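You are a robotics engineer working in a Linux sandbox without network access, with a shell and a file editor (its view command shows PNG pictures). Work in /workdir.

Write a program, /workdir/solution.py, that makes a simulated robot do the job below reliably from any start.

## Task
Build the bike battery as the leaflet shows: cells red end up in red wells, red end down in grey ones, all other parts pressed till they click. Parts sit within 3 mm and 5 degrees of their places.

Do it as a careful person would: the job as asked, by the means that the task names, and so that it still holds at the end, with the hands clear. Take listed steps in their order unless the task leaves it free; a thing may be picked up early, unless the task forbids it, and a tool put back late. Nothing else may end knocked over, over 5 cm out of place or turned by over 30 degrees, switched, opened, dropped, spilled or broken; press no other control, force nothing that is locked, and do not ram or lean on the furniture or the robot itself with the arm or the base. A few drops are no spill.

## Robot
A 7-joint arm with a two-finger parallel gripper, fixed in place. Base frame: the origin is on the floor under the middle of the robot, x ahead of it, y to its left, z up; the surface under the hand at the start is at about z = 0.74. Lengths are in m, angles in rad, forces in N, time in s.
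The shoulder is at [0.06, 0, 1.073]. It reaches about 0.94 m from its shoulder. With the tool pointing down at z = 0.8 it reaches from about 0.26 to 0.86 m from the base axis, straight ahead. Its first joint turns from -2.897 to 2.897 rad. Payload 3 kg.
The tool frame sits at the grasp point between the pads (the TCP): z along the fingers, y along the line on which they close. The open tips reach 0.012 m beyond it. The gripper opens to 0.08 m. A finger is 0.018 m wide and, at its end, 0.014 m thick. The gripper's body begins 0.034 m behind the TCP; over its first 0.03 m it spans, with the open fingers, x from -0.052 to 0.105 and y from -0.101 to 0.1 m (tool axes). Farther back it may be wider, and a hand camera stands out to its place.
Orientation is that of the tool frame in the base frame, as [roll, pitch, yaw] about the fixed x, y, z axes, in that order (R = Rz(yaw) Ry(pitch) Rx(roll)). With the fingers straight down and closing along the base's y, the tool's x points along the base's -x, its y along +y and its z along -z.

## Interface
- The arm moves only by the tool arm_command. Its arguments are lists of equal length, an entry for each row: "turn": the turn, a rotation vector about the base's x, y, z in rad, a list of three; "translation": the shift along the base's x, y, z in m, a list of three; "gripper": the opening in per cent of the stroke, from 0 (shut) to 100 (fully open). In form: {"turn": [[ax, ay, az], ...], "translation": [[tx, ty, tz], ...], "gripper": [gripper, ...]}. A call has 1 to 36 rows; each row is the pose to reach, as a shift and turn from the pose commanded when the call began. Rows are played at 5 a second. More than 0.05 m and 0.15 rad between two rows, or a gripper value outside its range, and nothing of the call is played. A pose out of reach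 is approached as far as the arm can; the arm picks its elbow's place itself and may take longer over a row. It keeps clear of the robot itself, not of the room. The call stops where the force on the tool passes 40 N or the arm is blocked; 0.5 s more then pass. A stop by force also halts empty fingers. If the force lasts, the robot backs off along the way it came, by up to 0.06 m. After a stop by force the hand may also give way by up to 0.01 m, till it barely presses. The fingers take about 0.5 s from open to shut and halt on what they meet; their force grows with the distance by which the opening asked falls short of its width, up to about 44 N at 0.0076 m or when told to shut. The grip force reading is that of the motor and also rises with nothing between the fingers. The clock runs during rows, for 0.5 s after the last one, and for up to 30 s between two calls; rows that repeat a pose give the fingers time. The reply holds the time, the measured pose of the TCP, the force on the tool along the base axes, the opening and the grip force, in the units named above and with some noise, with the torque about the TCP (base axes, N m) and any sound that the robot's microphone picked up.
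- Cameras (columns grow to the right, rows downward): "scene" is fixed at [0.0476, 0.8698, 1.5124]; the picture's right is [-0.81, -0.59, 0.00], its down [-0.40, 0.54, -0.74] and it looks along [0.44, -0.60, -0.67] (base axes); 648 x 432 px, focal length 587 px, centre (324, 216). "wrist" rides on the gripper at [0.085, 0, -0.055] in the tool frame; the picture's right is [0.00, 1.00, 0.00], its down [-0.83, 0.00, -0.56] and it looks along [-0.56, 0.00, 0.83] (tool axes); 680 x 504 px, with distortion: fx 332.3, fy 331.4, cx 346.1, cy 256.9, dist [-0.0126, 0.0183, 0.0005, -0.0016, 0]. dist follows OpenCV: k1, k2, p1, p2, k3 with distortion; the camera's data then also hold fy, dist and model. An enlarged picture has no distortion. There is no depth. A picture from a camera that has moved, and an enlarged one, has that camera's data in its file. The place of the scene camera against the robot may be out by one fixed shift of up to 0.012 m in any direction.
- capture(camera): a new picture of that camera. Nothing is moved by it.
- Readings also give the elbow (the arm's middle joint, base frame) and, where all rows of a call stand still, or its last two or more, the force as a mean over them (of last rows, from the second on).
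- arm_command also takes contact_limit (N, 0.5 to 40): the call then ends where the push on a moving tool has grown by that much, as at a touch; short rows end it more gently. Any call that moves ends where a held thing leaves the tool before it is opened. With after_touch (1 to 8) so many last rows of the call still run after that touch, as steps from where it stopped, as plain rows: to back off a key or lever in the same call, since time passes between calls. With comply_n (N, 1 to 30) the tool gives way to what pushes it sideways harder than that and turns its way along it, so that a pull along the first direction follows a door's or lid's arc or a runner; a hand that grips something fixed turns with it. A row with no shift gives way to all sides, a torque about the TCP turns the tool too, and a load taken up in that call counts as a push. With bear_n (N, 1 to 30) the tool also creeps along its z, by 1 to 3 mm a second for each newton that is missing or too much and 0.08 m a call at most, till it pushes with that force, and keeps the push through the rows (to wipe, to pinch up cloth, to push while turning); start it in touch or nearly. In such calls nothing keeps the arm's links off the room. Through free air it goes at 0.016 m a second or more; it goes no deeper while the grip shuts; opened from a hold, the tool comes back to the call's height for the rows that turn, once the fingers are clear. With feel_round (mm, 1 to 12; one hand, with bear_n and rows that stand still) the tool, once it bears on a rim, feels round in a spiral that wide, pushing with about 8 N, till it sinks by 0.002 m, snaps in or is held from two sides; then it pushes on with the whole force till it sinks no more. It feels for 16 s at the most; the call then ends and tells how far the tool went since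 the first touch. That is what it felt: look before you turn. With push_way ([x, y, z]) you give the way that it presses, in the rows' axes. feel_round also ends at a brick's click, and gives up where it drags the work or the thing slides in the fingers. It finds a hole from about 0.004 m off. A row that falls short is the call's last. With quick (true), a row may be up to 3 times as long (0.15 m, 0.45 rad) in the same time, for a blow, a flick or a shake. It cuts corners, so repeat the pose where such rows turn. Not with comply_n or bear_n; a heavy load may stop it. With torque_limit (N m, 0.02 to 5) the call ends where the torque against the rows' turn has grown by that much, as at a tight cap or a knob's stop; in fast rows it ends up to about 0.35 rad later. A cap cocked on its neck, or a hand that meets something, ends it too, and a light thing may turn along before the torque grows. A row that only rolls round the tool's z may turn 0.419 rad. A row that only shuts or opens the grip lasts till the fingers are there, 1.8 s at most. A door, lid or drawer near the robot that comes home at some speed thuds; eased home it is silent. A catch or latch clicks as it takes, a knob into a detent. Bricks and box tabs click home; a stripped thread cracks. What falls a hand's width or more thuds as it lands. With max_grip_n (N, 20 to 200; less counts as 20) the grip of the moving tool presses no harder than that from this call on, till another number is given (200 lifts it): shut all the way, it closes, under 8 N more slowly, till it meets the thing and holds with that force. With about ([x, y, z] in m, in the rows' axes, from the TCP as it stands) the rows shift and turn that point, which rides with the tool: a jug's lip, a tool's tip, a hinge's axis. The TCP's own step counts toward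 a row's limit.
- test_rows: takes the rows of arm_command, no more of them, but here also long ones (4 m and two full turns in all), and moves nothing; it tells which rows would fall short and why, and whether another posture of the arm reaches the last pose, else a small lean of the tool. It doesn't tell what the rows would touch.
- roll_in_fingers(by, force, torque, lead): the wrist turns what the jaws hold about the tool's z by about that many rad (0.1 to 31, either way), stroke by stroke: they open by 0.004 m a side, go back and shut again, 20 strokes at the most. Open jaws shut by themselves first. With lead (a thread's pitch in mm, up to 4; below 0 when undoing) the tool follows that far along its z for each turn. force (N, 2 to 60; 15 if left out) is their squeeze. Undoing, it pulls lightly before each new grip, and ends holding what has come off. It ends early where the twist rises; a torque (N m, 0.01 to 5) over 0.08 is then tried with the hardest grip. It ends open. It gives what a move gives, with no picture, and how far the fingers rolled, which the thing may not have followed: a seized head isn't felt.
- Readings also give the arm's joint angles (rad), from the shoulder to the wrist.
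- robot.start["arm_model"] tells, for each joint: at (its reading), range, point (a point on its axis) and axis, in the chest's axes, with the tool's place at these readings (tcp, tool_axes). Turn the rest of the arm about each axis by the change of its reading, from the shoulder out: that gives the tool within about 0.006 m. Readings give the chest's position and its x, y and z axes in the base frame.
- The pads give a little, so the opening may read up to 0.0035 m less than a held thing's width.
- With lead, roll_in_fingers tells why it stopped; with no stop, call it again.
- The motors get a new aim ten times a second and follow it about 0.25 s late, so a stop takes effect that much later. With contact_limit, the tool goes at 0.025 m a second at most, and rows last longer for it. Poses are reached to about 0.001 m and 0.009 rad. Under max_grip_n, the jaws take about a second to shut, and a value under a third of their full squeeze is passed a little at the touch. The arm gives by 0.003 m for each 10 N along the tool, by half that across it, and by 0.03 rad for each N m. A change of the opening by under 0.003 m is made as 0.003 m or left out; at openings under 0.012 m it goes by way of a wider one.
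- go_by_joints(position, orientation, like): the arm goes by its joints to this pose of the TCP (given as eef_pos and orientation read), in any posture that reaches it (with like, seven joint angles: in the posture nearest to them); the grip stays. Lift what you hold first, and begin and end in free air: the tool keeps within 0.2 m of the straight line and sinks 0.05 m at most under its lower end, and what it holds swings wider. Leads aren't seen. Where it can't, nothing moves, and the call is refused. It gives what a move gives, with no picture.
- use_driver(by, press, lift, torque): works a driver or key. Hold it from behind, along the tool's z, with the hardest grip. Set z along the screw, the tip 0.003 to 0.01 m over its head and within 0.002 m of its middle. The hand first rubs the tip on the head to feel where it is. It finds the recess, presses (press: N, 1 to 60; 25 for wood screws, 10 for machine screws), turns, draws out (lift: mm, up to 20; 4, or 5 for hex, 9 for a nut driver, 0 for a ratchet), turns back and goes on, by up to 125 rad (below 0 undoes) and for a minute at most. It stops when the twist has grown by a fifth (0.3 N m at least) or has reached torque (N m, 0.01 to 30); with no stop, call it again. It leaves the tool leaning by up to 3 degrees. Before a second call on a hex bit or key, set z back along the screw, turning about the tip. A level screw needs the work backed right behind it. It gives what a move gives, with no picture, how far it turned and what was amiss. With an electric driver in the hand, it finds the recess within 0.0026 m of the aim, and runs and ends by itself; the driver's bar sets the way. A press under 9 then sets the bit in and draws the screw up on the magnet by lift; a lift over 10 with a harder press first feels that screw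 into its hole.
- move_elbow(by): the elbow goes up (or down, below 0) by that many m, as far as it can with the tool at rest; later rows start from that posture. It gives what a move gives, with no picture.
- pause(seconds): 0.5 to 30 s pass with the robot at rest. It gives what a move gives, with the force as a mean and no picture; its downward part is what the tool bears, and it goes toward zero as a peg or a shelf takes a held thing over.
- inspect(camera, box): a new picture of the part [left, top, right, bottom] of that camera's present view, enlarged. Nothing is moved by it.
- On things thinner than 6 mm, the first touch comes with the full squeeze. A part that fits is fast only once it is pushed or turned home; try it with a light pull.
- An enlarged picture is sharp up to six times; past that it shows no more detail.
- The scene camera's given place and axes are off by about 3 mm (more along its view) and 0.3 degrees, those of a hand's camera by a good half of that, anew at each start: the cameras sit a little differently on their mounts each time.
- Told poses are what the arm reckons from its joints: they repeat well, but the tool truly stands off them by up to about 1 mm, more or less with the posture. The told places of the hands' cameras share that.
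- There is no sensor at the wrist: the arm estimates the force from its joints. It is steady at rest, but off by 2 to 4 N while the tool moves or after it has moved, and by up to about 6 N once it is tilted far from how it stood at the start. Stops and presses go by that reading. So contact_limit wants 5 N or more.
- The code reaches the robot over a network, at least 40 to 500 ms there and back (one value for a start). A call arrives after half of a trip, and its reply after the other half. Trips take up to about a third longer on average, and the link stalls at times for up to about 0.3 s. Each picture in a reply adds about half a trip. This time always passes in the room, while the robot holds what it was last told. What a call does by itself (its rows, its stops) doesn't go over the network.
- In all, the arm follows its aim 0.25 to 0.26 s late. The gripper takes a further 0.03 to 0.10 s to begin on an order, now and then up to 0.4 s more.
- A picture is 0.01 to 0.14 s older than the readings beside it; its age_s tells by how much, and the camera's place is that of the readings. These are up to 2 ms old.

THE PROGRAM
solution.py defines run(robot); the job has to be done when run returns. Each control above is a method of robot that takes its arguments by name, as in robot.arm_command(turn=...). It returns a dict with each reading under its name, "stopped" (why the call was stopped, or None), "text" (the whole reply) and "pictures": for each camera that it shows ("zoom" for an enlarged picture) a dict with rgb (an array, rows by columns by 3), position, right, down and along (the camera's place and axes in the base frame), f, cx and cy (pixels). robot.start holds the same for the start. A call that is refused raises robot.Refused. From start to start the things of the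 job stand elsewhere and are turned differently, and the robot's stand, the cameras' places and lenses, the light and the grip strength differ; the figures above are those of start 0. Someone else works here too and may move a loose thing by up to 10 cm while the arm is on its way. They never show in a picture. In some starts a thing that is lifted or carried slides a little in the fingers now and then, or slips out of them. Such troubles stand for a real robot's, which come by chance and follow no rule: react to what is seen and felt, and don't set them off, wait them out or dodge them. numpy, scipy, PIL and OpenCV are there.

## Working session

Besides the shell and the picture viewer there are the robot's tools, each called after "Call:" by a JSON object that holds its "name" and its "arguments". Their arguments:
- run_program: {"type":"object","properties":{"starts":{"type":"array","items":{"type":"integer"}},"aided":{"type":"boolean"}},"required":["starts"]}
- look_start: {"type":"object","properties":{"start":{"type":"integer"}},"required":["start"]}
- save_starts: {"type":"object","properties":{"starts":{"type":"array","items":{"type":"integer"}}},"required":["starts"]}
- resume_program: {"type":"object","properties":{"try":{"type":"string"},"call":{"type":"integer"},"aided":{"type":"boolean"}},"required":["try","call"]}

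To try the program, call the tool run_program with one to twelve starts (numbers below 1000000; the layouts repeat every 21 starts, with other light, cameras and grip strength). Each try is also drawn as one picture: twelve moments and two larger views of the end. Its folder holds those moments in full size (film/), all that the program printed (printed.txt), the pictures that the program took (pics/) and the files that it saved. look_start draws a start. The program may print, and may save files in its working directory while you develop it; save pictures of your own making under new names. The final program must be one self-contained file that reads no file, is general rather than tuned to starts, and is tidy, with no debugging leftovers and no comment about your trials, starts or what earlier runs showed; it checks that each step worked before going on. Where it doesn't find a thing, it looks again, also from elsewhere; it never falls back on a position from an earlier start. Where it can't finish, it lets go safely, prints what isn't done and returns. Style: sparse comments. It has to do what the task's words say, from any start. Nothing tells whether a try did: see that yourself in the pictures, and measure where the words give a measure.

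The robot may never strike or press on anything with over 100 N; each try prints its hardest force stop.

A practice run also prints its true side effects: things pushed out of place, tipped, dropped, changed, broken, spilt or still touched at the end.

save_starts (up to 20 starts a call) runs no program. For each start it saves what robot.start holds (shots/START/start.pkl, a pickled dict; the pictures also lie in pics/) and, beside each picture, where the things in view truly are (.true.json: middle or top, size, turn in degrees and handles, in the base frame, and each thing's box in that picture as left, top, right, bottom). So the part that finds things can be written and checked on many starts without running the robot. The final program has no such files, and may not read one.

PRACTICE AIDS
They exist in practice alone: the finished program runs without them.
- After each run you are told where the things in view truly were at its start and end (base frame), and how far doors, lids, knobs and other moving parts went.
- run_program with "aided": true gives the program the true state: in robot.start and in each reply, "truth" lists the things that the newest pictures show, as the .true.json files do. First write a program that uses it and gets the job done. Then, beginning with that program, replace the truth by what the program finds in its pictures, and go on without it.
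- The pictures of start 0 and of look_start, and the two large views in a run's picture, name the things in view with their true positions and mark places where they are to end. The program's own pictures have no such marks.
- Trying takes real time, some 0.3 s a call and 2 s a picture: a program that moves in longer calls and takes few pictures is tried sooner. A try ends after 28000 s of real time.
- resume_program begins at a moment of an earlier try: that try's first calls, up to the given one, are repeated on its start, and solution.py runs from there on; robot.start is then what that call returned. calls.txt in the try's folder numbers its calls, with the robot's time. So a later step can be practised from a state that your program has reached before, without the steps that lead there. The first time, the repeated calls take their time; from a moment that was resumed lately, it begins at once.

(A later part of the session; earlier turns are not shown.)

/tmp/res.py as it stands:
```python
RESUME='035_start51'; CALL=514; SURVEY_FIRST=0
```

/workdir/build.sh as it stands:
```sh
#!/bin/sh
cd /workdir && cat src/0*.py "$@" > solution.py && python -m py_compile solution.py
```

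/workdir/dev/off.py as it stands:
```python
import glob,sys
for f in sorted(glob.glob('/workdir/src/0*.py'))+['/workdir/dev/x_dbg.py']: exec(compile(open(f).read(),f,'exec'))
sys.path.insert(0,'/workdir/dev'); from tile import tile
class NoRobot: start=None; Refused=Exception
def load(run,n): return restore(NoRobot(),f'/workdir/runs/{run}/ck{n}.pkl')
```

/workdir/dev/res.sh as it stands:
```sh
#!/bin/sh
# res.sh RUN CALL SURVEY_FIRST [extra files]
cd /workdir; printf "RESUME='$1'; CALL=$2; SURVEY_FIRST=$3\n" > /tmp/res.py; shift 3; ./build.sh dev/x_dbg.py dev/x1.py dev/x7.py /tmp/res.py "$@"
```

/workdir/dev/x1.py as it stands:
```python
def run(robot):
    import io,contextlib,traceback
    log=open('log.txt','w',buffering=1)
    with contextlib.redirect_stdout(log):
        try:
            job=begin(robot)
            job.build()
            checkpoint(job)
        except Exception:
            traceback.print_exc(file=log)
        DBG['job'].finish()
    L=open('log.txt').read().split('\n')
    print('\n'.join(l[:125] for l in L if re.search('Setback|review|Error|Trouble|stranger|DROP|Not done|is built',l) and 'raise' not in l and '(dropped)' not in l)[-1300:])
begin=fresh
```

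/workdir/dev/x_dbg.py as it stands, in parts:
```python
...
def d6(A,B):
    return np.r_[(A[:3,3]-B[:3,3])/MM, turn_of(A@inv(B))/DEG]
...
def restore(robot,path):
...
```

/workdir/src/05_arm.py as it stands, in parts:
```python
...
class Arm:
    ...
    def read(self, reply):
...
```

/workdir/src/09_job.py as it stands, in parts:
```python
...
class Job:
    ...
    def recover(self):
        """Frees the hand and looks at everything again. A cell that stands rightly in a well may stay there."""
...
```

```bash
cd /workdir && cat src/05_arm.py src/06_world.py && cat dev/x5.py dev/final.py dev/lg.sh
```

```text
# ---------------------------------------------------------------- moving and looking

class Arm:
    """The robot's controls, in terms of poses."""

    def __init__(self, robot):
        self.robot = robot
        self.kin = Kinematics(robot.start)
        self.correction = np.eye(4)
        self.skews, self.learning = [], True
        self.clicks = 0
        self.gains = None
        self.lens = View(robot.start["pictures"]["wrist"])
        self.read(robot.start)
        self.aim = self.T
        self.opening = STROKE

    def read(self, reply):
        self.reply = reply
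        self.T = pose(Rotation.from_euler("xyz", reply["orientation"]).as_matrix(), reply["eef_pos"])
        self.q = np.array(reply["joint angles"])
        self.width = reply["gripper_width"]
        self.force = np.array(reply.get("mean force", reply["wrist_force"]))
        self.stopped = reply["stopped"]
        self.clicks += any(sound in reply["text"].partition("heard:")[2] for sound in ("snap", "click"))

    def rows(self, poses):
        return dict(translation=[(T[:3, 3] - self.aim[:3, 3]).tolist() for T in poses],
                    turn=[turn_of(T @ inv(self.aim)).tolist() for T in poses],
                    gripper=[float(np.clip(100 * self.opening / STROKE, 0, 100))] * len(poses))

    def play(self, poses, loaded=False, **options):
        """Runs through the poses. False if the arm was stopped or fell short."""
        while poses:
            count = 1
            while count < min(36, len(poses)) and apart(self.aim, poses[count])[1] < 2.6:
                count += 1
            chunk, poses = poses[:count], poses[count:]
            self.read(self.robot.arm_command(**self.rows(chunk), **options))
            off, turned = apart(self.T, chunk[-1])
            if self.stopped or not loaded and (off > 3 * MM or turned > 2 * DEG):
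                self.aim = self.T
                return False
            self.aim = chunk[-1]
        return True

    def straight(self, T, step=0.03, hold=0, **options):
        far, turned = apart(self.aim, T)
        count = int(max(1, np.ceil(far / step), np.ceil(turned / 0.12)))
        return self.play([between(self.aim, T, (i + 1) / count) for i in range(count)] + [T] * hold, **options)

    def settle(self, T):
        """Takes out what the arm falls short of a pose by."""
        for _ in range(2):
            far, turned = apart(self.T, T)
            if far < 0.4 * MM and turned < 0.3 * DEG:
                break
            self.aim = self.T
            self.play([between(self.T, T, 0.7)])
        self.aim = self.T

    def along(self, path, step=0.04):
        """Follows a densely sampled path, easing in and out."""
        cost = np.cumsum([0] + [max(far / step, turned / 0.13) for far, turned in map(apart, path, path[1:])])
        count = int(np.ceil(cost[-1])) + 2
        pace = np.minimum(np.minimum(np.arange(count), np.arange(count)[::-1]) + 1, 2)
        marks = np.interp(np.cumsum(pace) / pace.sum() * cost[-1], cost, np.arange(len(path)))
        first = np.minimum(marks.astype(int), len(path) - 2)
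        return self.play([between(path[i], path[i + 1], m - i) for i, m in zip(first, marks)])

    def by_joints(self, T, q):
        try:
            self.read(self.robot.go_by_joints(position=T[:3, 3].tolist(), like=q.tolist(),
                                              orientation=Rotation.from_matrix(T[:3, :3]).as_euler("xyz").tolist()))
        except self.robot.Refused:
            return False
        far, turned = apart(self.T, T)
        there = far < 3 * MM and turned < 2 * DEG
        self.aim = T if there else self.T
        return there and not self.stopped

    def rise(self):
        """Takes the hand and the elbow up, out of a cramped posture."""
        self.straight(shift(0, 0, 0.06) @ self.aim, step=0.02)
        self.read(self.robot.move_elbow(by=0.3))
        self.aim = self.T

    def set_opening(self, opening, rows=2):
        self.opening = opening
        return self.play([self.aim] * rows, loaded=True)

    def view(self, picture):
        """The camera's given pose differs from the tool's reading by a fixed skew, which is taken out."""
        if self.gains is None:
            self.gains = balance(picture["rgb"])
        view = View(picture, self.gains)
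        if self.learning:
            seat = self.T @ MOUNT
            self.skews.append(np.r_[seat[:3, 3] - view.given[:3, 3], turn_of(seat @ inv(view.given))])
        view.width = self.width
        return self.corrected(view)

    def corrected(self, view):
        view.told = nudged(view.given, np.mean(self.skews, 0))
        view.T, view.hand = view.told @ self.correction, view.told @ inv(MOUNT)
        view.hidden = [(finger_solids(view.width), view.hand)]
        return view

    def capture(self):
        return self.view(self.robot.capture(camera="wrist")["pictures"]["wrist"])

    def camera(self, T):
        """The view that the wrist camera would have with the tool at T, without its picture."""
        view = copy.copy(self.lens)
        view.T = T @ MOUNT @ self.correction
        view.hidden = [(finger_solids(self.width), T)]
        return view

    def zoom(self, points, border=0.015):
        """An enlarged picture of the given points and a border round them."""
        camera = self.camera(self.T)
        pixels = camera.project(points)
        low, high = pixels.min(0), pixels.max(0)
        room = high - low + 2 * border * camera.f[0] / max(camera.depth(points).mean(), 0.05)
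        half = np.clip((room / camera.size).max(), 0.2, 1) * camera.size / 2
        middle = np.clip((low + high) / 2, half, camera.size - half)
        box = np.clip(np.r_[middle - half, middle + half].round(), 0, np.tile(camera.size, 2))
        return self.view(self.robot.inspect(camera="wrist", box=[int(b) for b in box])["pictures"]["zoom"])


LEVELS = [(0, 0), (0.025, 0), (0.05, 0), (0.05, 0.04), (0.075, 0), (0.075, 0.05), (0.1, 0), (0.1, 0.06), (0.135, 0), (0.135, 0.06),
          (0.18, 0.06), (0.1, 0.14), (0.25, 0.14)]


class Room:
    """What stands on the table, and ways for the arm between it."""

    def __init__(self, arm):
        self.arm, self.kin = arm, arm.kin
        self.table = 0.74
        self.things = []
        self.walls = []
        self.held = None
        self.in_hand = np.eye(4)

    def set_top(self, corners):
        """Takes the table's outline, and spreads points over it."""
        self.edges = ConvexHull(corners[:, :2]).equations
        low, high = corners.min(0), corners.max(0)
        grid = np.array(list(itertools.product(np.arange(low[0], high[0], 0.025), np.arange(low[1], high[1], 0.025), [self.table])))
        self.surface = grid[(self.inland(grid) > 0.02) & (np.linalg.norm(grid - self.kin.shoulder, axis=1) < 0.85)]

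    def inland(self, points):
        """How far points lie from the table's edge."""
        return -(points[..., :2] @ self.edges[:, :2].T + self.edges[:, 2]).max(-1)

    def obstacles(self, but=()):
        return Boxes.join([t.boxes() for t in self.things if t is not self.held and t not in but] + self.walls)

    def gaps(self, boxes, poses, obstacles, table=True):
        """The free room round the boxes at each of the poses."""
        if len(poses) > 300:
            return np.concatenate([self.gaps(boxes, poses[k:k + 300], obstacles, table) for k in range(0, len(poses), 300)])
        placed = boxes.at(poses)
        gaps = placed.gaps(obstacles)
        if table:
            gaps = np.minimum(gaps, placed.lowest() - placed.margin - self.table)
        return gaps.reshape(-1, len(boxes.middle)).min(1)

    def arm_gaps(self, q, obstacles, fingers):
        forearm, wrist, tool = self.kin.frames(q)
        gaps = np.minimum(self.gaps(FOREARM, forearm, obstacles), self.gaps(WRIST, wrist, obstacles))
        return gaps if fingers is None else np.minimum(gaps, self.gaps(Boxes.join([PALM, fingers]), tool, obstacles))

    def load(self):
        """The fingers and what they hold."""
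        arm = self.arm
        if self.held is None:
            return finger_boxes(min(arm.width, arm.opening), max(arm.width, arm.opening))
        return Boxes.join([finger_boxes(arm.width), self.held.kind.boxes.at(self.in_hand)])

    def way_out(self):
        """The lift that frees a thing just gripped. It goes aslant where another part overhangs the thing."""
        load, obstacles = self.load(), self.obstacles()

        def gap(way, among, first=0.25):
            return load.at([shift(k * way) @ self.arm.T for k in np.linspace(first, 1, 6)]).gaps(among).min()

        up = next((height for height in (0.045, 0.07, 0.1) if gap(height * Z, obstacles, 1) > -2 * MM), 0.045) * Z
        if gap(up, obstacles.some(obstacles.lowest() > self.table + 0.05)) > 0:
            return up
        aslant = max(up + 0.025 * CIRCLE, key=lambda way: gap(way, obstacles))
        return aslant if gap(aslant, obstacles) > -MM else up

    def raised(self, q, up, back):
        T = self.kin.frames(q)[2, 0]
        inward = unit((self.kin.shoulder - T[:3, 3]) * (1, 1, 0))
        return q if up == back == 0 else self.kin.solve(shift(up * Z + back * inward) @ T, q)

    def headroom(self, tool):
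        """How far the hand and its load are above the height of any loose thing."""
        tops = [t.boxes().highest().max() for t in self.things if t.kind in GRIPS and not t.placed and t is not self.held]
        return Boxes.join([PALM, self.load()]).at(tool).lowest().min() - max(tops + [self.table + 0.025]) - 0.018

    def route(self, goal):
        """Postures to pass on the way to a goal posture: the lowest way that keeps well clear of everything."""
        start, obstacles, load = self.arm.q, self.obstacles(), self.load()
        heights = [self.headroom(T) for T in self.kin.frames([start, goal])[2]]
        ends = np.clip(self.arm_gaps([start, goal], obstacles, load), -1, 0.025) - 0.002
        best, best_gap = None, -1
        for level, back in LEVELS:
            stops = [self.raised(q, max(0, level - z), back) for q, z in zip((start, goal), heights)]
            if stops[0] is None or stops[1] is None:
                continue
            stops = [start] + stops + [goal]
            path = self.through(stops, 0.04)
            places = self.kin.frames(path)[2, :, :3, 3]
            wanted = np.min([np.full(len(path), 0.023)]
                            + [e + 0.15 * np.linalg.norm(places - places[k], axis=1) for e, k in zip(ends, (0, -1))], 0)
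            gap = min((self.arm_gaps(path, obstacles, load) - wanted).min(),
                      self.headroom(self.kin.frames(self.through(stops[1:3], 0.08))[2]) + 0.008)
            if gap >= 0:
                return stops
            if gap > best_gap:
                best, best_gap = stops, gap
        return best if best_gap > -0.012 else None

    @staticmethod
    def through(stops, step):
        legs = [np.linspace(a, b, int(np.abs(b - a).max() / step) + 2)[1:] for a, b in zip(stops, stops[1:])]
        return np.vstack([stops[0]] + legs)

    def travel(self, T, q=None):
        """Goes to a pose and posture. In rows the elbow drifts as the wrist swings, so wide swings go by the joints."""
        arm = self.arm
        q = self.kin.solve(T) if q is None else q
        if q is None:
            raise Trouble("a pose is out of reach")
        by_joints = np.abs(q - arm.q)[[4, 6]] @ (1, 0.25) > 1.1
        for attempt in range(4):
            stops = self.route(q)
            if stops is None:
                arm.rise()
                continue
            if by_joints:
                there = all(arm.by_joints(self.kin.frames(s)[2, 0], s) for s in stops[1:])
            else:
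                there = arm.along([arm.aim, *self.kin.frames(self.through(stops, 0.02)[1:])[2]])
            note('way', attempt, by_joints, there, stops, arm.q)
            if arm.stopped:
                raise Trouble(f"the arm was stopped on its way ({arm.stopped})")
            if there and (attempt > 1 or by_joints or np.abs(arm.q - q)[3:].max() < 0.25):
                return
            by_joints = not by_joints
        raise Trouble("no way to a pose was found")

    def viewpoint(self, eye, target, down):
        """A tool pose and posture from which the camera looks from near the eye at the target."""
        obstacles, load = self.obstacles(), self.load()
        inward = unit((self.kin.shoulder - eye) * (1, 1, 0))
        for back in np.arange(0, 0.4, 0.04):
            found = []
            for roll in np.arange(-180, 180, 15) * DEG:
                at = eye + back * inward * (1 if np.hypot(*eye[:2]) > 0.45 else -1)
                T = frame(down, target - at, at) @ turn(Z * roll) @ inv(MOUNT)
                q = self.kin.solve(T)
                if q is not None and T[2, 2] < -0.4 and self.arm_gaps(q, obstacles, load)[0] > 0.025:
                    found.append((self.kin.strain(q) + 0.5 * roll ** 2, T, q))
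            found = [f for f in found if f[0] < 2]
            if found:
                return min(found, key=lambda f: f[0])[1:]
        raise Trouble("no place to look from")


ODDS={CELL:0.0,BRIDGE:0.0,BOARD:0.5,FUSE:0.3,CAP:0.3,COVER:0.7}
_along=Arm.along
def _drop_along(self,path,step=0.04):
    job=DBG['job']; held=job.room.held
    if 'rng' not in DBG: DBG['rng']=np.random.default_rng(int(abs(self.T[0,3])*1e5)+SEED); DBG['dropped']=[]
    rng=DBG['rng']
    if held is None or apart(path[0],path[-1])[0]<0.06 or DBG['dropped'].count(held.kind)>=(2 if held.kind in(CELL,BRIDGE) else 1) or rng.random()>ODDS[held.kind]:
        return _along(self,path,step)
    DBG['dropped'].append(held.kind)
    real=self.play
    def play(poses,**o):
        k=int(rng.uniform(0.15,0.85)*min(len(poses),30))+1; poses=poses[:k+2]
        while apart(self.aim,poses[-1])[1]>2.6: poses=poses[:-1]
        rows=self.rows(poses); g=min(100,100*(self.width+0.012)/STROKE)
        rows['gripper'][-2:]=[g]*len(rows['gripper'][-2:])
        self.read(self.robot.arm_command(**rows)); self.aim=poses[-1]
        self.read(self.robot.arm_command(**self.rows([self.aim]*4)))
        print('DROP',held.kind.name,(apply(inv(job.eyes.case),self.T[:3,3])/MM).round())
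        self.stopped='dropped'; self.aim=self.T
        return False
    self.play=play
    try: return _along(self,path,step)
    finally: del self.play
Arm.along=_drop_along
_survey=Eyes.survey
def _logged(self,views=()):
    before=[(t.kind,t.T) for t in self.room.things]; LOG.clear()
    _survey(self,views)
    if len(before)>1:
        for t in self.room.things:
            if t.kind in GRIPS and not any(k is t.kind and np.linalg.norm(apply(T,k.middle)-t.middle())<0.004 for k,T in before):
                m=max([l[3] for l in LOG if l[0]==t.kind.name and np.linalg.norm(apply(l[4],t.kind.middle)-t.middle())<0.006]+[0])
                print('DROP found',t.kind.name,(apply(inv(self.case),t.middle())/MM).round(),'tilt',round(np.degrees(np.arccos(t.T[2,2].clip(-1,1)))),'level',t.level,f'{m:.2f}')
        if len(self.room.things)!=23: print('DROP count',len(self.room.things))
Eyes.survey=_logged
SEED=1
import glob, re
text = "".join(open(f).read() for f in sorted(glob.glob('/workdir/src/0*.py')))
text = text.replace("        if found:\n            note('stranger', self.fresh)\n", "").replace("LOG = []\n\n\n", "")
text = re.sub(r"^ *(note\(|checkpoint\(|LOG\.).*\n", "", text, flags=re.M)
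text = text.rstrip("\n") + "\n"
compile(text, "solution.py", "exec")
open('/workdir/solution.py', 'w').write(text)
#!/bin/sh
# run from to
awk -v a=$2 -v b=$3 '{ if (match($0,/\[[0-9]+\]/)) n=substr($0,RSTART+1,RLENGTH-2)+0; if (n>=a && n<=b) print }' /workdir/runs/$1/log.txt | grep -v "stops so far: [0-9]*, the hardest at [0-9]* N$" | grep -v "go_by_joints {} at.*| $" | sed 's/stops so far: [0-9]*, the hardest at [0-9]* N//; s/touch row.s line, as far along as the tool got/touch/; s/arm_command //' | cut -c1-${4:-190}
```

```bash
cd /workdir && cat > dev/x7.py <<'EOF'
def begin(robot):
    job=restore(robot,f'/workdir/runs/{RESUME}/ck{CALL}.pkl')
    was=job.arm.T
    job.arm.read(robot.start)
    print('resumed, off by',d6(job.arm.T,was))
    job.arm.aim=job.arm.T
    if SURVEY_FIRST: job.recover()
    return job
EOF
./dev/res.sh 035_start51 514 1; ls runs/035_start51 | head -50; cat dev/x7.py | head -3
```

```text
calls.txt
ck108.pkl
ck128.pkl
ck149.pkl
ck177.pkl
ck201.pkl
ck222.pkl
ck243.pkl
ck264.pkl
ck285.pkl
ck310.pkl
ck337.pkl
ck360.pkl
ck385.pkl
ck411.pkl
ck43.pkl
ck434.pkl
ck463.pkl
ck482.pkl
ck514.pkl
ck542.pkl
ck570.pkl
ck598.pkl
ck630.pkl
ck64.pkl
ck661.pkl
ck85.pkl
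film
film.png
fits.pkl
log.txt
pics
printed.txt
solution.py
ways.pkl
def begin(robot):
    job=restore(robot,f'/workdir/runs/{RESUME}/ck{CALL}.pkl')
    was=job.arm.T
```

Call:
{"name": "resume_program", "arguments": {"try": "035_start51", "call": 514}}

```text
start 51: the program ran to its end; ended at 997 s after 129 calls; force stops 0; side effects: none; picture: runs/036_start51/film.png
truly, at the start (base frame, m): battery cell middle [0.045, 0.524, 0.772], turned 30.0 degrees; battery cell middle [0.194, 0.76, 0.772], turned 146.0 degrees; battery cell middle [0.093, 0.63, 0.776], turned 30.0 degrees; battery cell middle [0.126, 0.665, 0.776], turned 67.0 degrees; battery cell middle [0.127, 0.597, 0.776], turned 104.0 degrees; battery cell middle [0.161, 0.632, 0.776], turned 141.0 degrees; battery cell middle [0.162, 0.564, 0.776], turned 178.0 degrees; battery cell middle [0.195, 0.599, 0.776], turned -145.0 degrees; battery cell middle [0.236, 0.409, 0.772], turned 73.0 degrees; battery cell middle [0.23, 0.565, 0.776], turned -71.0 degrees; cell bridge middle [0.571, 0.018, 0.751], turned 127.0 degrees; cell bridge middle [0.335, 0.265, 0.751], turned -109.0 degrees; cell bridge middle [0.547, 0.448, 0.751], turned 137.0 degrees; cell bridge middle [0.573, 0.144, 0.751], turned -24.0 degrees; cell bridge middle [0.669, 0.264, 0.751], turned 178.0 degrees; control board middle [0.587, 0.402, 0.776], turned -44.0 degrees
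truly, at the end (base frame, m): plug-in fuse middle [0.434, 0.33, 0.772], turned -45.0 degrees; battery hood middle [0.361, 0.403, 0.808], turned -45.0 degrees; battery base middle [0.361, 0.403, 0.762], turned -45.0 degrees; parts holder middle [0.608, 0.381, 0.751], turned -44.0 degrees; cell holder middle [0.144, 0.615, 0.752], turned -44.0 degrees; leaflet middle [0.651, 0.62, 0.873], turned -38.0 degrees
  [610] review [0.85 0.86 0.89 0.78 0.93 1.    nan  nan 1.   1.   1.    nan  nan 0.75 1.   0.87 0.99 0.95]
The battery is built.
```

View /workdir/runs/036_start51/film.png

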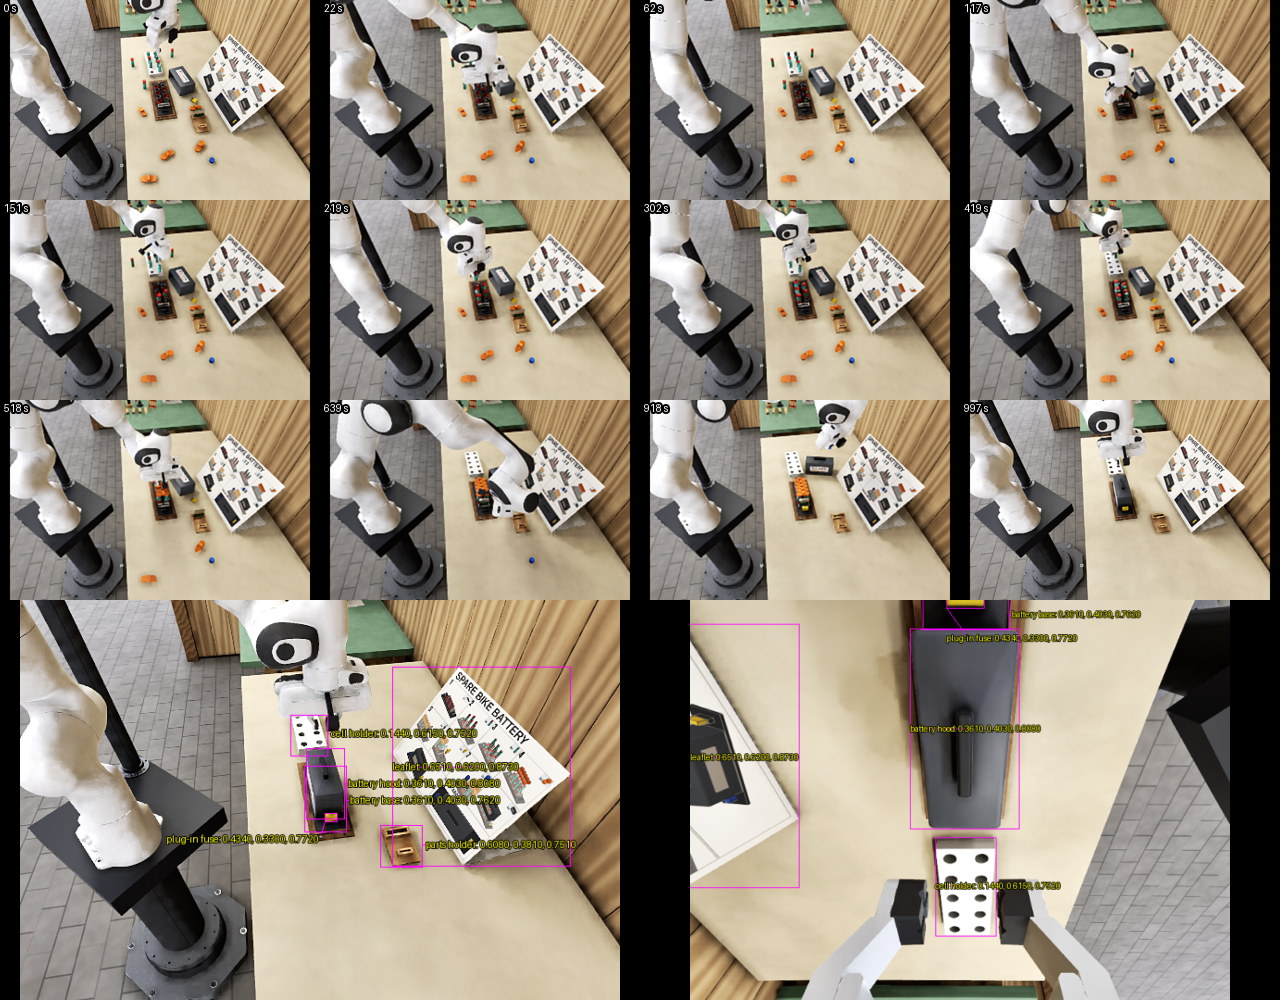

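```bash
cd /workdir && ./dev/lg.sh 036_start51 0 700 170 | head -70; ./build.sh dev/x_dbg.py dev/x1.py
```

```text
resumed, off by [ 0.    0.1  -0.2  -0.04  0.04  0.  ]
[536] t=781 PLAN the socket cap 15.5 w18 t7o3>t22o8 home=False from [ 85.6  119.65   9.95]
  [541] wide socket cap moved [ 0.46 -0.31 -0.03  0.   -0.   -0.31] share 1.00 like 1.00
  [543] close socket cap moved [-0.07  0.01 -0.   -0.    0.   -0.  ] share 1.00 like 1.00
  [543] hole 0.01 1.06 False
  [545] down [ 0.28  0.2  -0.32  0.03 -0.02 -0.07]
  [547] grip 13.2 19.8
  [549] hand moved [ 0.21  0.   -0.19 -0.    0.04  0.  ] share 0.85 like 1.00
  [553] hand moved [ 0.1  -0.   -0.11  0.02  0.02 -0.01] share 0.81 like 1.00
    [555] {'contact_limit': 5} at [141.57  54.95  20.99] F [ 0.8 -0.6  3. ] w 13.2 | stopped in row 8: touch
[557] t=840 PLAN the socket cap 8.8 w20 t23o8>t35o8 home=False from [138.44  64.31   9.95]
  [561] wide socket cap moved [-0.09  0.99 -0.04  0.    0.    0.25] share 1.00 like 1.00
  [563] close socket cap moved [-0.05 -0.25 -0.11 -0.   -0.   -0.26] share 0.89 like 1.00
  [563] hole 0.88 1.0 False
  [565] down [ 0.57  0.06 -0.12 -0.02  0.28 -0.14]
  [568] grip 15.4 19.3
  [570] search 0.76 0.86 [-1.53  0.02  0.65 -0.    0.04 -0.  ]
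  [570] hand moved [-0.45  0.12 -0.09 -0.01  0.18  0.  ] share 0.76 like 0.98
  [574] search 0.78 0.85 [-3.2   0.02  1.53 -0.   -1.91 -0.  ]
  [574] hand moved [-0.44  0.09 -0.12 -0.01  0.16  0.  ] share 0.78 like 0.95
    [576] {'contact_limit': 5} at [144.48  60.53  16.79] F [ 2.8 -1.3  3. ] w 15.4 | stopped in row 9: touch
[578] t=903 PLAN the socket cap 1.2 w20 t23o8>t23o8 home=True from [145.44  57.7   -0.21]
  [580] wide socket cap moved [-0.65  0.55  0.02  0.    0.    0.  ] share 0.98 like 1.00
  [582] close socket cap moved [ 0.26 -0.36  0.06  0.    0.    0.  ] share 1.00 like 1.00
  [582] hole 0.96 1.01 False
  [584] down [-0.99 -0.55 -0.44 -0.07  0.05  0.05]
  [587] grip 15.4 16.7
  [589] search 0.79 0.97 [-3.22  0.    2.04  0.    0.45 -0.  ]
  [589] hand moved [-0.37  0.02  0.03 -0.   -0.11 -0.  ] share 0.79 like 1.00
  [593] hand moved [-0.05  0.04 -0.06 -0.   -0.02 -0.  ] share 0.90 like 0.93
  [594] case [0.69 0.3  0.34 0.   0.   0.  ] share 0.92
    [596] {'contact_limit': 7} at [ 1.29 92.81 39.09] F [0.6 0.6 1.4] w 18.7 | stopped in row 5: touch
  [596] touch [ 0.13  0.69  7.27 -0.06 -0.06 -0.01] [0.6 0.6 1.4]
    [597] {'bear_n': 10, 'feel_round': 4, 'push_way': [0, 0, -1]} at [ 1.15 92.67 33.59] F [0.5 1.9 2.7] w 18.7 | the tool went since the first touch: [-0.0001, 0.0, -0.0
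    [598] {'contact_limit': 7} at [ 1.22 92.74 33.59] F [0.8 1.5 2.5] w 18.7 | stopped in row 2: touch
  [598] felt [0.13 0.59 1.77 0.02 0.02 0.11] [0.8 1.5 2.5]
  [599] press [ 0.1  0.1 -0.1] [0.77 0.34 6.42] 0
  [600] press [ 0.1  0.1 -0.2] [ 0.16 -1.95 11.62] 0
  [601] press [ 0.2  0.2 -0.4] [-0.46 -4.   16.71] 0
    [602] {} at [ 1.15 92.81 32.09] F [ 1.7 -3.9 21.8] w 18.7 | heard: snap
  [602] press [-0.1  0.  -1.5] [ 1.76 -3.9  21.53] 1
  [603] seated [ 0.03  0.59  0.37 -0.06 -0.06 -0.01] [1.6 0.8 4.6]
  [610] review [0.85 0.86 0.89 0.78 0.93 1.    nan  nan 1.   1.   1.    nan  nan 0.75 1.   0.87 0.99 0.95]
[610] t=950 PLAN the cover 0.0 w12 t0o8>t0o8 home=True from [145.61 200.27   0.  ]
  [616] wide cover moved [ 1.29  0.29  0.23  0.    0.   -0.21] share 0.80 like 1.00
  [618] close cover moved [-0.56  0.06 -0.12  0.    0.    0.18] share 0.79 like 0.95
  [620] down [-0.1   0.65  0.09  0.05  0.1   0.05]
  [623] grip 11.799999999999999 44.0
  [625] search 0.52 0.72 [-0.99 -0.15 -1.29  0.03 -1.43 -0.02]
  [625] hand moved [ 0.31  0.42  0.   -0.09  0.18 -0.11] share 0.52 like 0.99
  [627] search 0.77 0.69 [-0.83 -0.02 -1.29  0.   -1.24  0.02]
  [627] hand moved [-0.34  0.16 -0.06 -0.03 -0.09  0.15] share 0.77 like 0.99
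  [628] case [0.02 0.02 0.12 0.   0.   0.  ] share 0.86
    [632] {'contact_limit': 7} at [  0.49 -11.84 118.19] F [0.9 1.3 2.1] w 11.8 | stopped in row 30: touch
  [632] touch [-0.16  0.44  1.74  0.09 -0.04 -0.14] [0.9 1.3 2.1]
  [633] press [ 0.1  0.2 -0.1] [0.34 0.14 6.08] 0
  [634] press [ 0.3  0.  -0.1] [-0.46  1.53  9.98] 0
  [635] press [ 0.3  0.3 -0.2] [ 0.13 -0.58 14.49] 0
  [636] press [ 0.4  0.2 -0.2] [-0.08  0.87 18.37] 0
  [637] press [ 0.3  0.6 -0.6] [ 0.51 -1.2  22.67] 0
    [638] {} at [  0.78 -11.7  116.69] F [-0.2 -0.1 26. ] w 11.8 | heard: snap
  [638] press [ 0.1  0.3 -1.5] [-0.24  0.03 25.82] 1
  [639] seated [-0.16  0.24  0.34  0.21 -0.16 -0.14] [0.4 0.7 1.7]
The battery is built.
```

Call:
{"name": "run_program", "arguments": {"starts": [55,56,57,58,59,60]}}

```text
start 55: the program ran to its end; ended at 750 s after 548 calls; force stops 0; side effects: none; picture: runs/037_start55/film.png
truly, at the start (base frame, m): battery cell middle [0.669, -0.483, 0.772], turned -15.0 degrees; battery cell middle [0.474, -0.758, 0.772], turned 146.0 degrees; battery cell middle [0.528, -0.526, 0.776], turned -106.0 degrees; battery cell middle [0.528, -0.574, 0.776], turned -69.0 degrees; battery cell middle [0.385, -0.455, 0.772], turned -110.0 degrees; battery cell middle [0.48, -0.574, 0.776], turned 5.0 degrees; battery cell middle [0.432, -0.526, 0.776], turned 42.0 degrees; battery cell middle [0.432, -0.574, 0.776], turned 79.0 degrees; battery cell middle [0.209, -0.397, 0.772], turned -169.0 degrees; battery cell middle [0.384, -0.574, 0.776], turned 153.0 degrees; cell bridge middle [-0.249, -0.586, 0.751], turned 73.0 degrees; cell bridge middle [0.13, -0.667, 0.751], turned -50.0 degrees; cell bridge middle [-0.011, -0.46,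 0.751], turned 87.0 degrees; cell bridge middle [-0.194, -0.528, 0.751], turned 79.0 degrees; cell bridge middle [-0.278, -0.42, 0.751], turned -166.0 degrees; control board middle [-0.017, -0.653, 0.776], turned -178.0 degrees
truly, at the end (base frame, m): plug-in fuse middle [0.077, -0.54, 0.773], turned -180.0 degrees; battery hood middle [0.18, -0.54, 0.808], turned 0.0 degrees; battery base middle [0.18, -0.54, 0.762], turned 180.0 degrees; parts holder middle [-0.047, -0.655, 0.751], turned -178.0 degrees; cell holder middle [0.48, -0.55, 0.752], turned -180.0 degrees; leaflet middle [0.11, -0.902, 0.873], turned -178.0 degrees
  [498] review [0.91 0.93 0.93 0.91 0.9   nan 0.95 0.97  nan 0.89 1.    nan 0.42  nan 1.   0.59 0.91 0.91]
The battery is built.

start 56: the program ran to its end; ended at 923 s after 618 calls; force stops 0; side effects: none; picture: runs/037_start56/film.png
truly, at the start (base frame, m): battery cell middle [0.235, 0.806, 0.772], turned -63.0 degrees; battery cell middle [0.175, 0.778, 0.776], turned -8.0 degrees; battery cell middle [0.175, 0.71, 0.776], turned 29.0 degrees; battery cell middle [0.209, 0.744, 0.776], turned 66.0 degrees; battery cell middle [0.25, 0.5, 0.772], turned -72.0 degrees; battery cell middle [0.243, 0.71, 0.776], turned 140.0 degrees; battery cell middle [0.243, 0.642, 0.776], turned 177.0 degrees; battery cell middle [0.407, 0.725, 0.772], turned -138.0 degrees; battery cell middle [0.191, 0.609, 0.772], turned -25.0 degrees; battery cell middle [0.311, 0.642, 0.776], turned -72.0 degrees; cell bridge middle [0.486, 0.246, 0.751], turned -7.0 degrees; cell bridge middle [0.767, 0.41, 0.751], turned 129.0 degrees; cell bridge middle [0.79, 0.211, 0.751], turned -52.0 degrees; cell bridge middle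 [0.588, 0.304, 0.751], turned -148.0 degrees; cell bridge middle [0.704, 0.289, 0.751], turned 168.0 degrees; control board middle [0.64, 0.421, 0.776], turned -45.0 degrees
truly, at the end (base frame, m): plug-in fuse middle [0.504, 0.401, 0.773], turned -46.0 degrees; battery hood middle [0.431, 0.474, 0.808], turned 135.0 degrees; battery base middle [0.431, 0.474, 0.762], turned -45.0 degrees; parts holder middle [0.661, 0.399, 0.751], turned -45.0 degrees; cell holder middle [0.226, 0.693, 0.752], turned -45.0 degrees; leaflet middle [0.745, 0.675, 0.873], turned -49.0 degrees
  [527] review [0.82 0.85 0.9  0.78 0.86  nan 0.96  nan 0.95 0.92 1.    nan 0.61  nan 0.98 0.76 0.98 0.85]
The battery is built.

start 57: the program ran to its end; ended at 1126 s after 668 calls; force stops 0; side effects: none; picture: runs/037_start57/film.png
truly, at the start (base frame, m): battery cell middle [0.434, 0.501, 0.772], turned 143.0 degrees; battery cell middle [0.679, 0.491, 0.772], turned -107.0 degrees; battery cell middle [0.575, 0.543, 0.776], turned -16.0 degrees; battery cell middle [0.623, 0.543, 0.776], turned 21.0 degrees; battery cell middle [0.488, 0.404, 0.772], turned 13.0 degrees; battery cell middle [0.623, 0.495, 0.776], turned 95.0 degrees; battery cell middle [0.575, 0.447, 0.776], turned 132.0 degrees; battery cell middle [0.623, 0.447, 0.776], turned 169.0 degrees; battery cell middle [0.493, 0.247, 0.772], turned -27.0 degrees; battery cell middle [0.624, 0.399, 0.776], turned -117.0 degrees; cell bridge middle [0.433, 0.272, 0.751], turned -30.0 degrees; cell bridge middle [0.469, 0.161, 0.751], turned 59.0 degrees; cell bridge middle [0.724, -0.169, 0.751], turned 18.0 degrees; cell bridge middle [0.546, -0.318, 0.751], turned -61.0 degrees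; cell bridge middle [0.489, 0.034, 0.751], turned -136.0 degrees; control board middle [0.718, 0.033, 0.776], turned -87.0 degrees
truly, at the end (base frame, m): plug-in fuse middle [0.589, 0.076, 0.772], turned -89.0 degrees; battery hood middle [0.59, 0.179, 0.808], turned 90.0 degrees; battery base middle [0.59, 0.179, 0.762], turned -90.0 degrees; parts holder middle [0.719, 0.003, 0.751], turned -87.0 degrees; leaflet middle [0.91, 0.064, 0.873], turned -78.0 degrees; cell holder middle [0.599, 0.495, 0.752], turned -90.0 degrees
Setback: the cell slipped out of the fingers.
Setback: the cell slipped out of the fingers.
  [541] review [0.83 0.77 0.89 0.89 0.86  nan  nan 1.   1.   0.91 1.    nan 0.47 0.32 0.99 0.76 0.97 0.88]
Setback: the arm was stopped on its way (the held thing left the tool; the commanded pose is now the measured one).
The battery is built.

start 58: the program ran to its end; ended at 1071 s after 659 calls; force stops 0; side effects: none; picture: runs/037_start58/film.png
truly, at the start (base frame, m): battery cell middle [0.478, 0.526, 0.772], turned 159.0 degrees; battery cell middle [0.767, 0.448, 0.772], turned 31.0 degrees; battery cell middle [0.559, 0.471, 0.776], turned -19.0 degrees; battery cell middle [0.607, 0.468, 0.776], turned 18.0 degrees; battery cell middle [0.497, 0.375, 0.772], turned 16.0 degrees; battery cell middle [0.604, 0.42, 0.776], turned 92.0 degrees; battery cell middle [0.553, 0.375, 0.776], turned 129.0 degrees; battery cell middle [0.601, 0.372, 0.776], turned 166.0 degrees; battery cell middle [0.421, 0.077, 0.772], turned 138.0 degrees; battery cell middle [0.598, 0.325, 0.776], turned -120.0 degrees; cell bridge middle [0.39, 0.009, 0.751], turned -147.0 degrees; cell bridge middle [0.536, -0.198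, 0.751], turned -110.0 degrees; cell bridge middle [0.724, -0.304, 0.751], turned 63.0 degrees; cell bridge middle [0.416, -0.248, 0.751], turned -10.0 degrees; cell bridge middle [0.528, -0.279, 0.751], turned 173.0 degrees; control board middle [0.648, -0.122, 0.776], turned -90.0 degrees
truly, at the end (base frame, m): plug-in fuse middle [0.54, -0.023, 0.772], turned -90.0 degrees; battery hood middle [0.54, 0.08, 0.808], turned 90.0 degrees; battery base middle [0.54, 0.08, 0.762], turned -90.0 degrees; parts holder middle [0.648, -0.152, 0.751], turned -90.0 degrees; leaflet middle [0.91, 0.153, 0.873], turned -85.0 degrees; cell holder middle [0.58, 0.422, 0.752], turned -93.0 degrees
Setback: the cell slipped out of the fingers.
Setback: the bridge slipped out of the fingers.
Setback: the fuse slipped out of the fingers.
  [590] review [0.78 0.84 0.82 0.89 0.72  nan  nan 0.96 0.89  nan 0.93 1.    nan 0.78 1.   0.58 0.98 0.97]
The battery is built.

start 59: the program ran to its end; ended at 988 s after 558 calls; force stops 0; side effects: none; picture: runs/037_start59/film.png
truly, at the start (base frame, m): battery cell middle [0.458, 0.506, 0.772], turned -173.0 degrees; battery cell middle [0.735, 0.586, 0.772], turned 175.0 degrees; battery cell middle [0.576, 0.478, 0.776], turned -16.0 degrees; battery cell middle [0.624, 0.478, 0.776], turned 21.0 degrees; battery cell middle [0.519, 0.389, 0.772], turned -163.0 degrees; battery cell middle [0.624, 0.43, 0.776], turned 95.0 degrees; battery cell middle [0.576, 0.382, 0.776], turned 132.0 degrees; battery cell middle [0.624, 0.382, 0.776], turned 169.0 degrees; battery cell middle [0.607, 0.301, 0.766], turned 6.0 degrees; battery cell middle [0.624, 0.334, 0.776], turned -117.0 degrees; cell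 bridge middle [0.668, -0.203, 0.751], turned -150.0 degrees; cell bridge middle [0.806, -0.196, 0.751], turned -59.0 degrees; cell bridge middle [0.624, -0.11, 0.751], turned -66.0 degrees; cell bridge middle [0.466, -0.102, 0.751], turned -128.0 degrees; cell bridge middle [0.486, -0.185, 0.751], turned -153.0 degrees; control board middle [0.736, -0.065, 0.776], turned -94.0 degrees
truly, at the end (base frame, m): plug-in fuse middle [0.59, 0.028, 0.773], turned -91.0 degrees; battery hood middle [0.59, 0.131, 0.808], turned 90.0 degrees; battery base middle [0.59, 0.131, 0.762], turned -90.0 degrees; parts holder middle [0.734, -0.095, 0.751], turned -94.0 degrees; leaflet middle [0.931, 0.216, 0.873], turned -91.0 degrees; cell holder middle [0.6, 0.43, 0.752], turned -90.0 degrees
Setback: the bridge was not gripped.
  [533] review [0.82 0.85 0.87 0.73 0.8  0.87  nan 0.94  nan 1.   0.98  nan  nan 0.64 0.94 0.4  0.81 0.87]
The battery is built.

start 60: the program ran to its end; ended at 1075 s after 678 calls; force stops 0; side effects: none; picture: runs/037_start60/film.png
truly, at the start (base frame, m): battery cell middle [0.483, 0.552, 0.772], turned 83.0 degrees; battery cell middle [0.613, 0.53, 0.772], turned 132.0 degrees; battery cell middle [0.559, 0.417, 0.776], turned -18.0 degrees; battery cell middle [0.607, 0.415, 0.776], turned 19.0 degrees; battery cell middle [0.486, 0.328, 0.772], turned -23.0 degrees; battery cell middle [0.605, 0.367, 0.776], turned 93.0 degrees; battery cell middle [0.555, 0.321, 0.776], turned 130.0 degrees; battery cell middle [0.603, 0.319, 0.776], turned 167.0 degrees; battery cell middle [0.431, 0.066, 0.772], turned -164.0 degrees; battery cell middle [0.602, 0.271, 0.776], turned -119.0 degrees; cell bridge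 middle [0.545, -0.339, 0.751], turned -77.0 degrees; cell bridge middle [0.543, -0.149, 0.751], turned 33.0 degrees; cell bridge middle [0.467, -0.024, 0.751], turned 163.0 degrees; cell bridge middle [0.756, -0.002, 0.751], turned -66.0 degrees; cell bridge middle [0.794, -0.131, 0.751], turned 12.0 degrees; control board middle [0.693, -0.14, 0.776], turned -110.0 degrees
truly, at the end (base frame, m): plug-in fuse middle [0.589, -0.023, 0.772], turned -91.0 degrees; battery hood middle [0.59, 0.08, 0.808], turned 90.0 degrees; battery base middle [0.59, 0.08, 0.762], turned -90.0 degrees; parts holder middle [0.683, -0.169, 0.751], turned -110.0 degrees; cell holder middle [0.581, 0.368, 0.752], turned -92.0 degrees; leaflet middle [0.964, 0.075, 0.873], turned -100.0 degrees
Setback: the arm was stopped on its way (stopped in row 10: the held thing left the tool; the commanded pose is now the measu
Setback: the arm was stopped on its way (stopped in row 22: the held thing left the tool; the commanded pose is now the measu
Setback: the cell slipped out of the fingers.
Setback: the cell slipped out of the fingers.
  [606] review [0.8  0.9  0.76 0.91 0.85 0.93 0.92  nan  nan 0.85 1.    nan  nan 0.72 1.   0.62 0.98 0.92]
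The battery is built.
```

```bash
cd /workdir && ./dev/lg.sh 037_start57 541 700 170 | head -70; cat dev/end.py; for s in 55 56 57 58 59 60; do echo $s $(grep -c "heard: snap" runs/037_start$s/log.txt) $(grep -c "way (" runs/037_start$s/log.txt); done
```

```text
  [541] review [0.83 0.77 0.89 0.89 0.86  nan  nan 1.   1.   0.91 1.    nan 0.47 0.32 0.99 0.76 0.97 0.88]
[541] t=848 PLAN drag 0.0 w34 t40o2>t40o2 home=False from [247.4  179.72  36.3 ]
  [543] wide cover moved [ 0.22  0.19 -0.    0.    0.    0.15] share 0.81 like 0.83
  [545] close cover moved [-0.06  0.    0.04  0.    0.   -0.  ] share 0.83 like 0.86
    [547] {'contact_limit': 5} at [246.58 224.9   87.67] F [0.5 2.7 1.9] w 37.1 | stopped in row 10: touch
    [548] {'bear_n': 5, 'push_way': [0, 0, -1]} at [226.97 215.31  87.57] F [3.4 3.4 3.9] w 37.1 | 
  [550] wide cover moved [ 7.43 -3.25  0.07 -0.    0.   13.82] share 0.93 like 0.80
[550] t=872 PLAN drag 0.0 w34 t20o2>t20o2 home=False from [219.98 169.78  36.01]
  [552] wide cover moved [ 0.01 -0.01 -0.   -0.    0.   -0.03] share 0.79 like 0.84
  [554] close cover moved [-0.17  0.12 -0.09  0.   -0.   -0.01] share 0.81 like 0.84
    [556] {'contact_limit': 5} at [224.17 214.41  87.17] F [-0.2  0.7  1.2] w 37.1 | stopped in row 10: touch
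    [557] {'bear_n': 5, 'push_way': [0, 0, -1]} at [205.37 214.32  86.97] F [1.9 1.  3.4] w 37.1 | 
  [559] wide cover moved [ 0.65 -0.34  0.01 -0.    0.   -0.74] share 0.75 like 0.85
[559] t=898 PLAN the cover 11.9 w3 t35o8>t35o8 home=False from [202.01 169.44  35.72]
  [563] wide cover moved [-0.13 -0.02  0.04  0.    0.    0.14] share 1.00 like 0.87
  [565] close cover moved [-0.07  0.31  0.25 -0.   -0.   -0.04] share 1.00 like 0.94
  [567] down [ 0.03  0.19  0.66 -0.08  0.07 -0.3 ]
  [570] grip 3.2 36.6
  [572] search 0.41 0.85 [10.78  0.54  8.08  0.22 -0.62  0.11]
  [572] hand moved [0. 0. 0. 0. 0. 0.] share 0.85 like 0.51
[572] t=929 PLAN again 9.8 w3 t36o8>t36o8 home=False from [  67.38 -359.17   36.3 ]
  [576] hand moved [-0.28  0.06  0.34  0.17 -0.09  0.02] share 0.97 like 0.49
    [577] {'contact_limit': 9} at [ 150.23 -349.25   56.77] F [ 0.6 -0.2 -1.5] w 3.2 | stopped in row 4: touch
    [578] {'contact_limit': 5} at [ 150.23 -349.05   56.57] F [ 1.   0.5 -1.7] w 3.2 | stopped in row 4: touch
[580] t=957 PLAN the cover 4.4 w70 t44o5>t45o5 home=False from [  67.62 -358.42   36.3 ]
  [584] wide cover moved [ 0.84  6.74 -0.3   0.    0.   -1.47] share 0.81 like 0.90
  [586] close cover moved [-0.15  0.27 -0.36 -0.    0.   -0.02] share 0.88 like 0.92
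  [588] down [-0.41 -0.05 -0.14 -0.01 -0.08  0.05]
  [591] grip 69.6 36.8
  [593] hand moved [ 0.24  0.33 -0.15 -0.07  0.36  0.1 ] share 0.82 like 0.94
    [597] go_by_joints {} at [  68.19 -412.9   174.17] F [0.4 1.6 0.4] w 0.0 | stopped: the held thing left the tool; the commanded pose is now the measured one
  [597] way (1, True, False)
Setback: the arm was stopped on its way (the held thing left the tool; the commanded pose is now the measured one).
[620] t=1031 PLAN the cover 4.6 w70 t30o5>t60o5 home=False from [  67.76 -438.51   36.3 ]
  [622] wide cover moved [-0.78 -0.13 -0.36  0.    0.    0.37] share 0.82 like 0.91
  [624] close cover moved [-0.16 -0.18  0.21 -0.   -0.    0.15] share 0.81 like 0.87
  [626] down [ 0.16 -0.32  0.22  0.08 -0.02 -0.02]
  [629] grip 70.0 36.6
  [631] hand moved [-0.11 -0.05  0.4   0.02  0.03 -0.  ] share 0.99 like 1.00
  [635] hand moved [-0.12 -0.    0.56 -0.02  0.07  0.02] share 1.00 like 1.00
    [637] {'contact_limit': 5} at [  67.88 -437.1   105.57] F [ 1.2 -0.1 -1.7] w 70.0 | stopped in row 7: touch
[639] t=1082 PLAN the cover 0.0 w12 t0o8>t0o8 home=True from [  67.77 -437.45    0.  ]
  [643] wide cover moved [-1.51  0.89  0.39  0.   -0.    0.09] share 0.79 like 1.00
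  [645] close cover moved [ 0.75 -0.42  0.64 -0.    0.   -0.04] share 0.90 like 1.00
  [647] down [ 0.28  0.23  0.05 -0.09  0.21 -0.11]
  [648] grip 11.5 37.1
  [650] search 0.63 0.83 [ 1.13 -0.12 -0.08  0.03  0.05  0.06]
  [650] hand moved [-0.58 -0.12 -0.15  0.03 -0.09  0.05] share 0.63 like 1.00
  [652] search 0.66 0.62 [-0.52 -0.19 -0.    0.04  0.09  0.09]
  [652] hand moved [-0.49 -0.19 -0.08  0.04 -0.04  0.08] share 0.66 like 1.00
  [653] case [ 0.04  0.   -0.09  0.    0.    0.  ] share 1.00
    [657] {'contact_limit': 7} at [  0.44 -12.16 119.77] F [-1.1  0.6 -0.2] w 11.5 | stopped in row 30: touch
  [657] touch [ 0.39  0.39  2.89  0.02  0.33 -0.19] [-1.1  0.6 -0.2]
  [658] press [-0.1  0.1 -0.2] [-2.23  1.22  3.04] 0
  [659] press [-0.1  0.2 -0.3] [-3.44  1.43  7.18] 0
  [660] press [ 0.2  0.3 -0.4] [-4.86  0.79 11.71] 0
  [661] press [ 0.2  0.4 -0.4] [-4.15  0.18 15.49] 0
  [662] press [ 0.6  0.  -0.5] [-4.46  1.14 19.11] 0
    [663] {} at [  0.14 -11.56 118.27] F [-4.   1.9 21.1] w 11.5 | heard: snap
  [663] press [-0.3  0.6 -1.5] [-4.    1.84 20.99] 1
  [664] seated [-0.01  0.99  1.49 -0.16 -0.07 -0.13] [-0.4 -0.5 -0.6]
The battery is built.
exec(open('/workdir/dev/off.py').read())
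import os,json
def lastck(run): return max(int(re.findall(r'ck(\d+)',f)[0]) for f in glob.glob(f'/workdir/runs/{run}/ck*.pkl'))
def views_of(run,job,lo,hi,kinds=('wrist',)):
    V=[]; calls=[int(l.split()[0]) for l in open(f'/workdir/runs/{run}/calls.txt') if re.search('capture|inspect',l)]
    files=[f for f in sorted(glob.glob(f'/workdir/runs/{run}/pics/*.json'),key=lambda f:int(os.path.basename(f).split('_')[0])) if '/000_' not in f and 'true' not in f]
    for n,f in zip(calls[::-1],files[::-1]):
        if lo<=n<=hi and any(k in os.path.basename(f) for k in kinds):
            d=json.load(open(f)); d['rgb']=cv2.imread(f[:-4]+'png')[...,::-1]; v=View(d,job.arm.gains); v.width=0.08; v.n=n; V.insert(0,job.arm.corrected(v))
    return V
def crops(S,p,r,things=(),n=6,size=260):
    row=[]
    for v in S:
        u=v.project(p[None])[0]
        if v.inside(u,0) and not covered(v,p[None])[0]:
            im=(v.rgb[...,::-1]*255).astype(np.uint8); w=int(2*r*v.f[0]/v.depth(p)); k=size/w
            im=cv2.warpAffine(im,np.array([[k,0,size/2-k*u[0]],[0,k,size/2-k*u[1]]]),(size,size),flags=cv2.INTER_CUBIC)
            for t in things:
                pts,_,_=outline(v,t.kind.solids,t.T,(),3)
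                for q in v.project(apply(t.T,pts)): cv2.circle(im,tuple(np.int32((q-u)*k+size/2)),1,(255,0,255),-1)
            row.append(im)
    return (row+[np.zeros((size,size,3),np.uint8)]*n)[:n]
if __name__=='__main__':
    ims=[]
    for a in sys.argv[1:]:
        run,kind,*n=a.split(':'); run=run.replace('.','_start'); n=int(n[0]) if n else lastck(run); job=load(run,n)
        V=views_of(run,job,n-22,n)
        for t in job.room.things:
            if kind in t.kind.name and t.kind in GRIPS and not t.placed:
                print(run,n,t.kind.name,apply(inv(job.eyes.case),t.middle())/MM,t.T[2,:3],t.level); ims+=crops(V,t.middle(),0.08,[t])
    tile(ims,6,size=(260,260))
55 9 0
56 9 2
57 9 2
58 9 0
59 9 0
60 9 4
```

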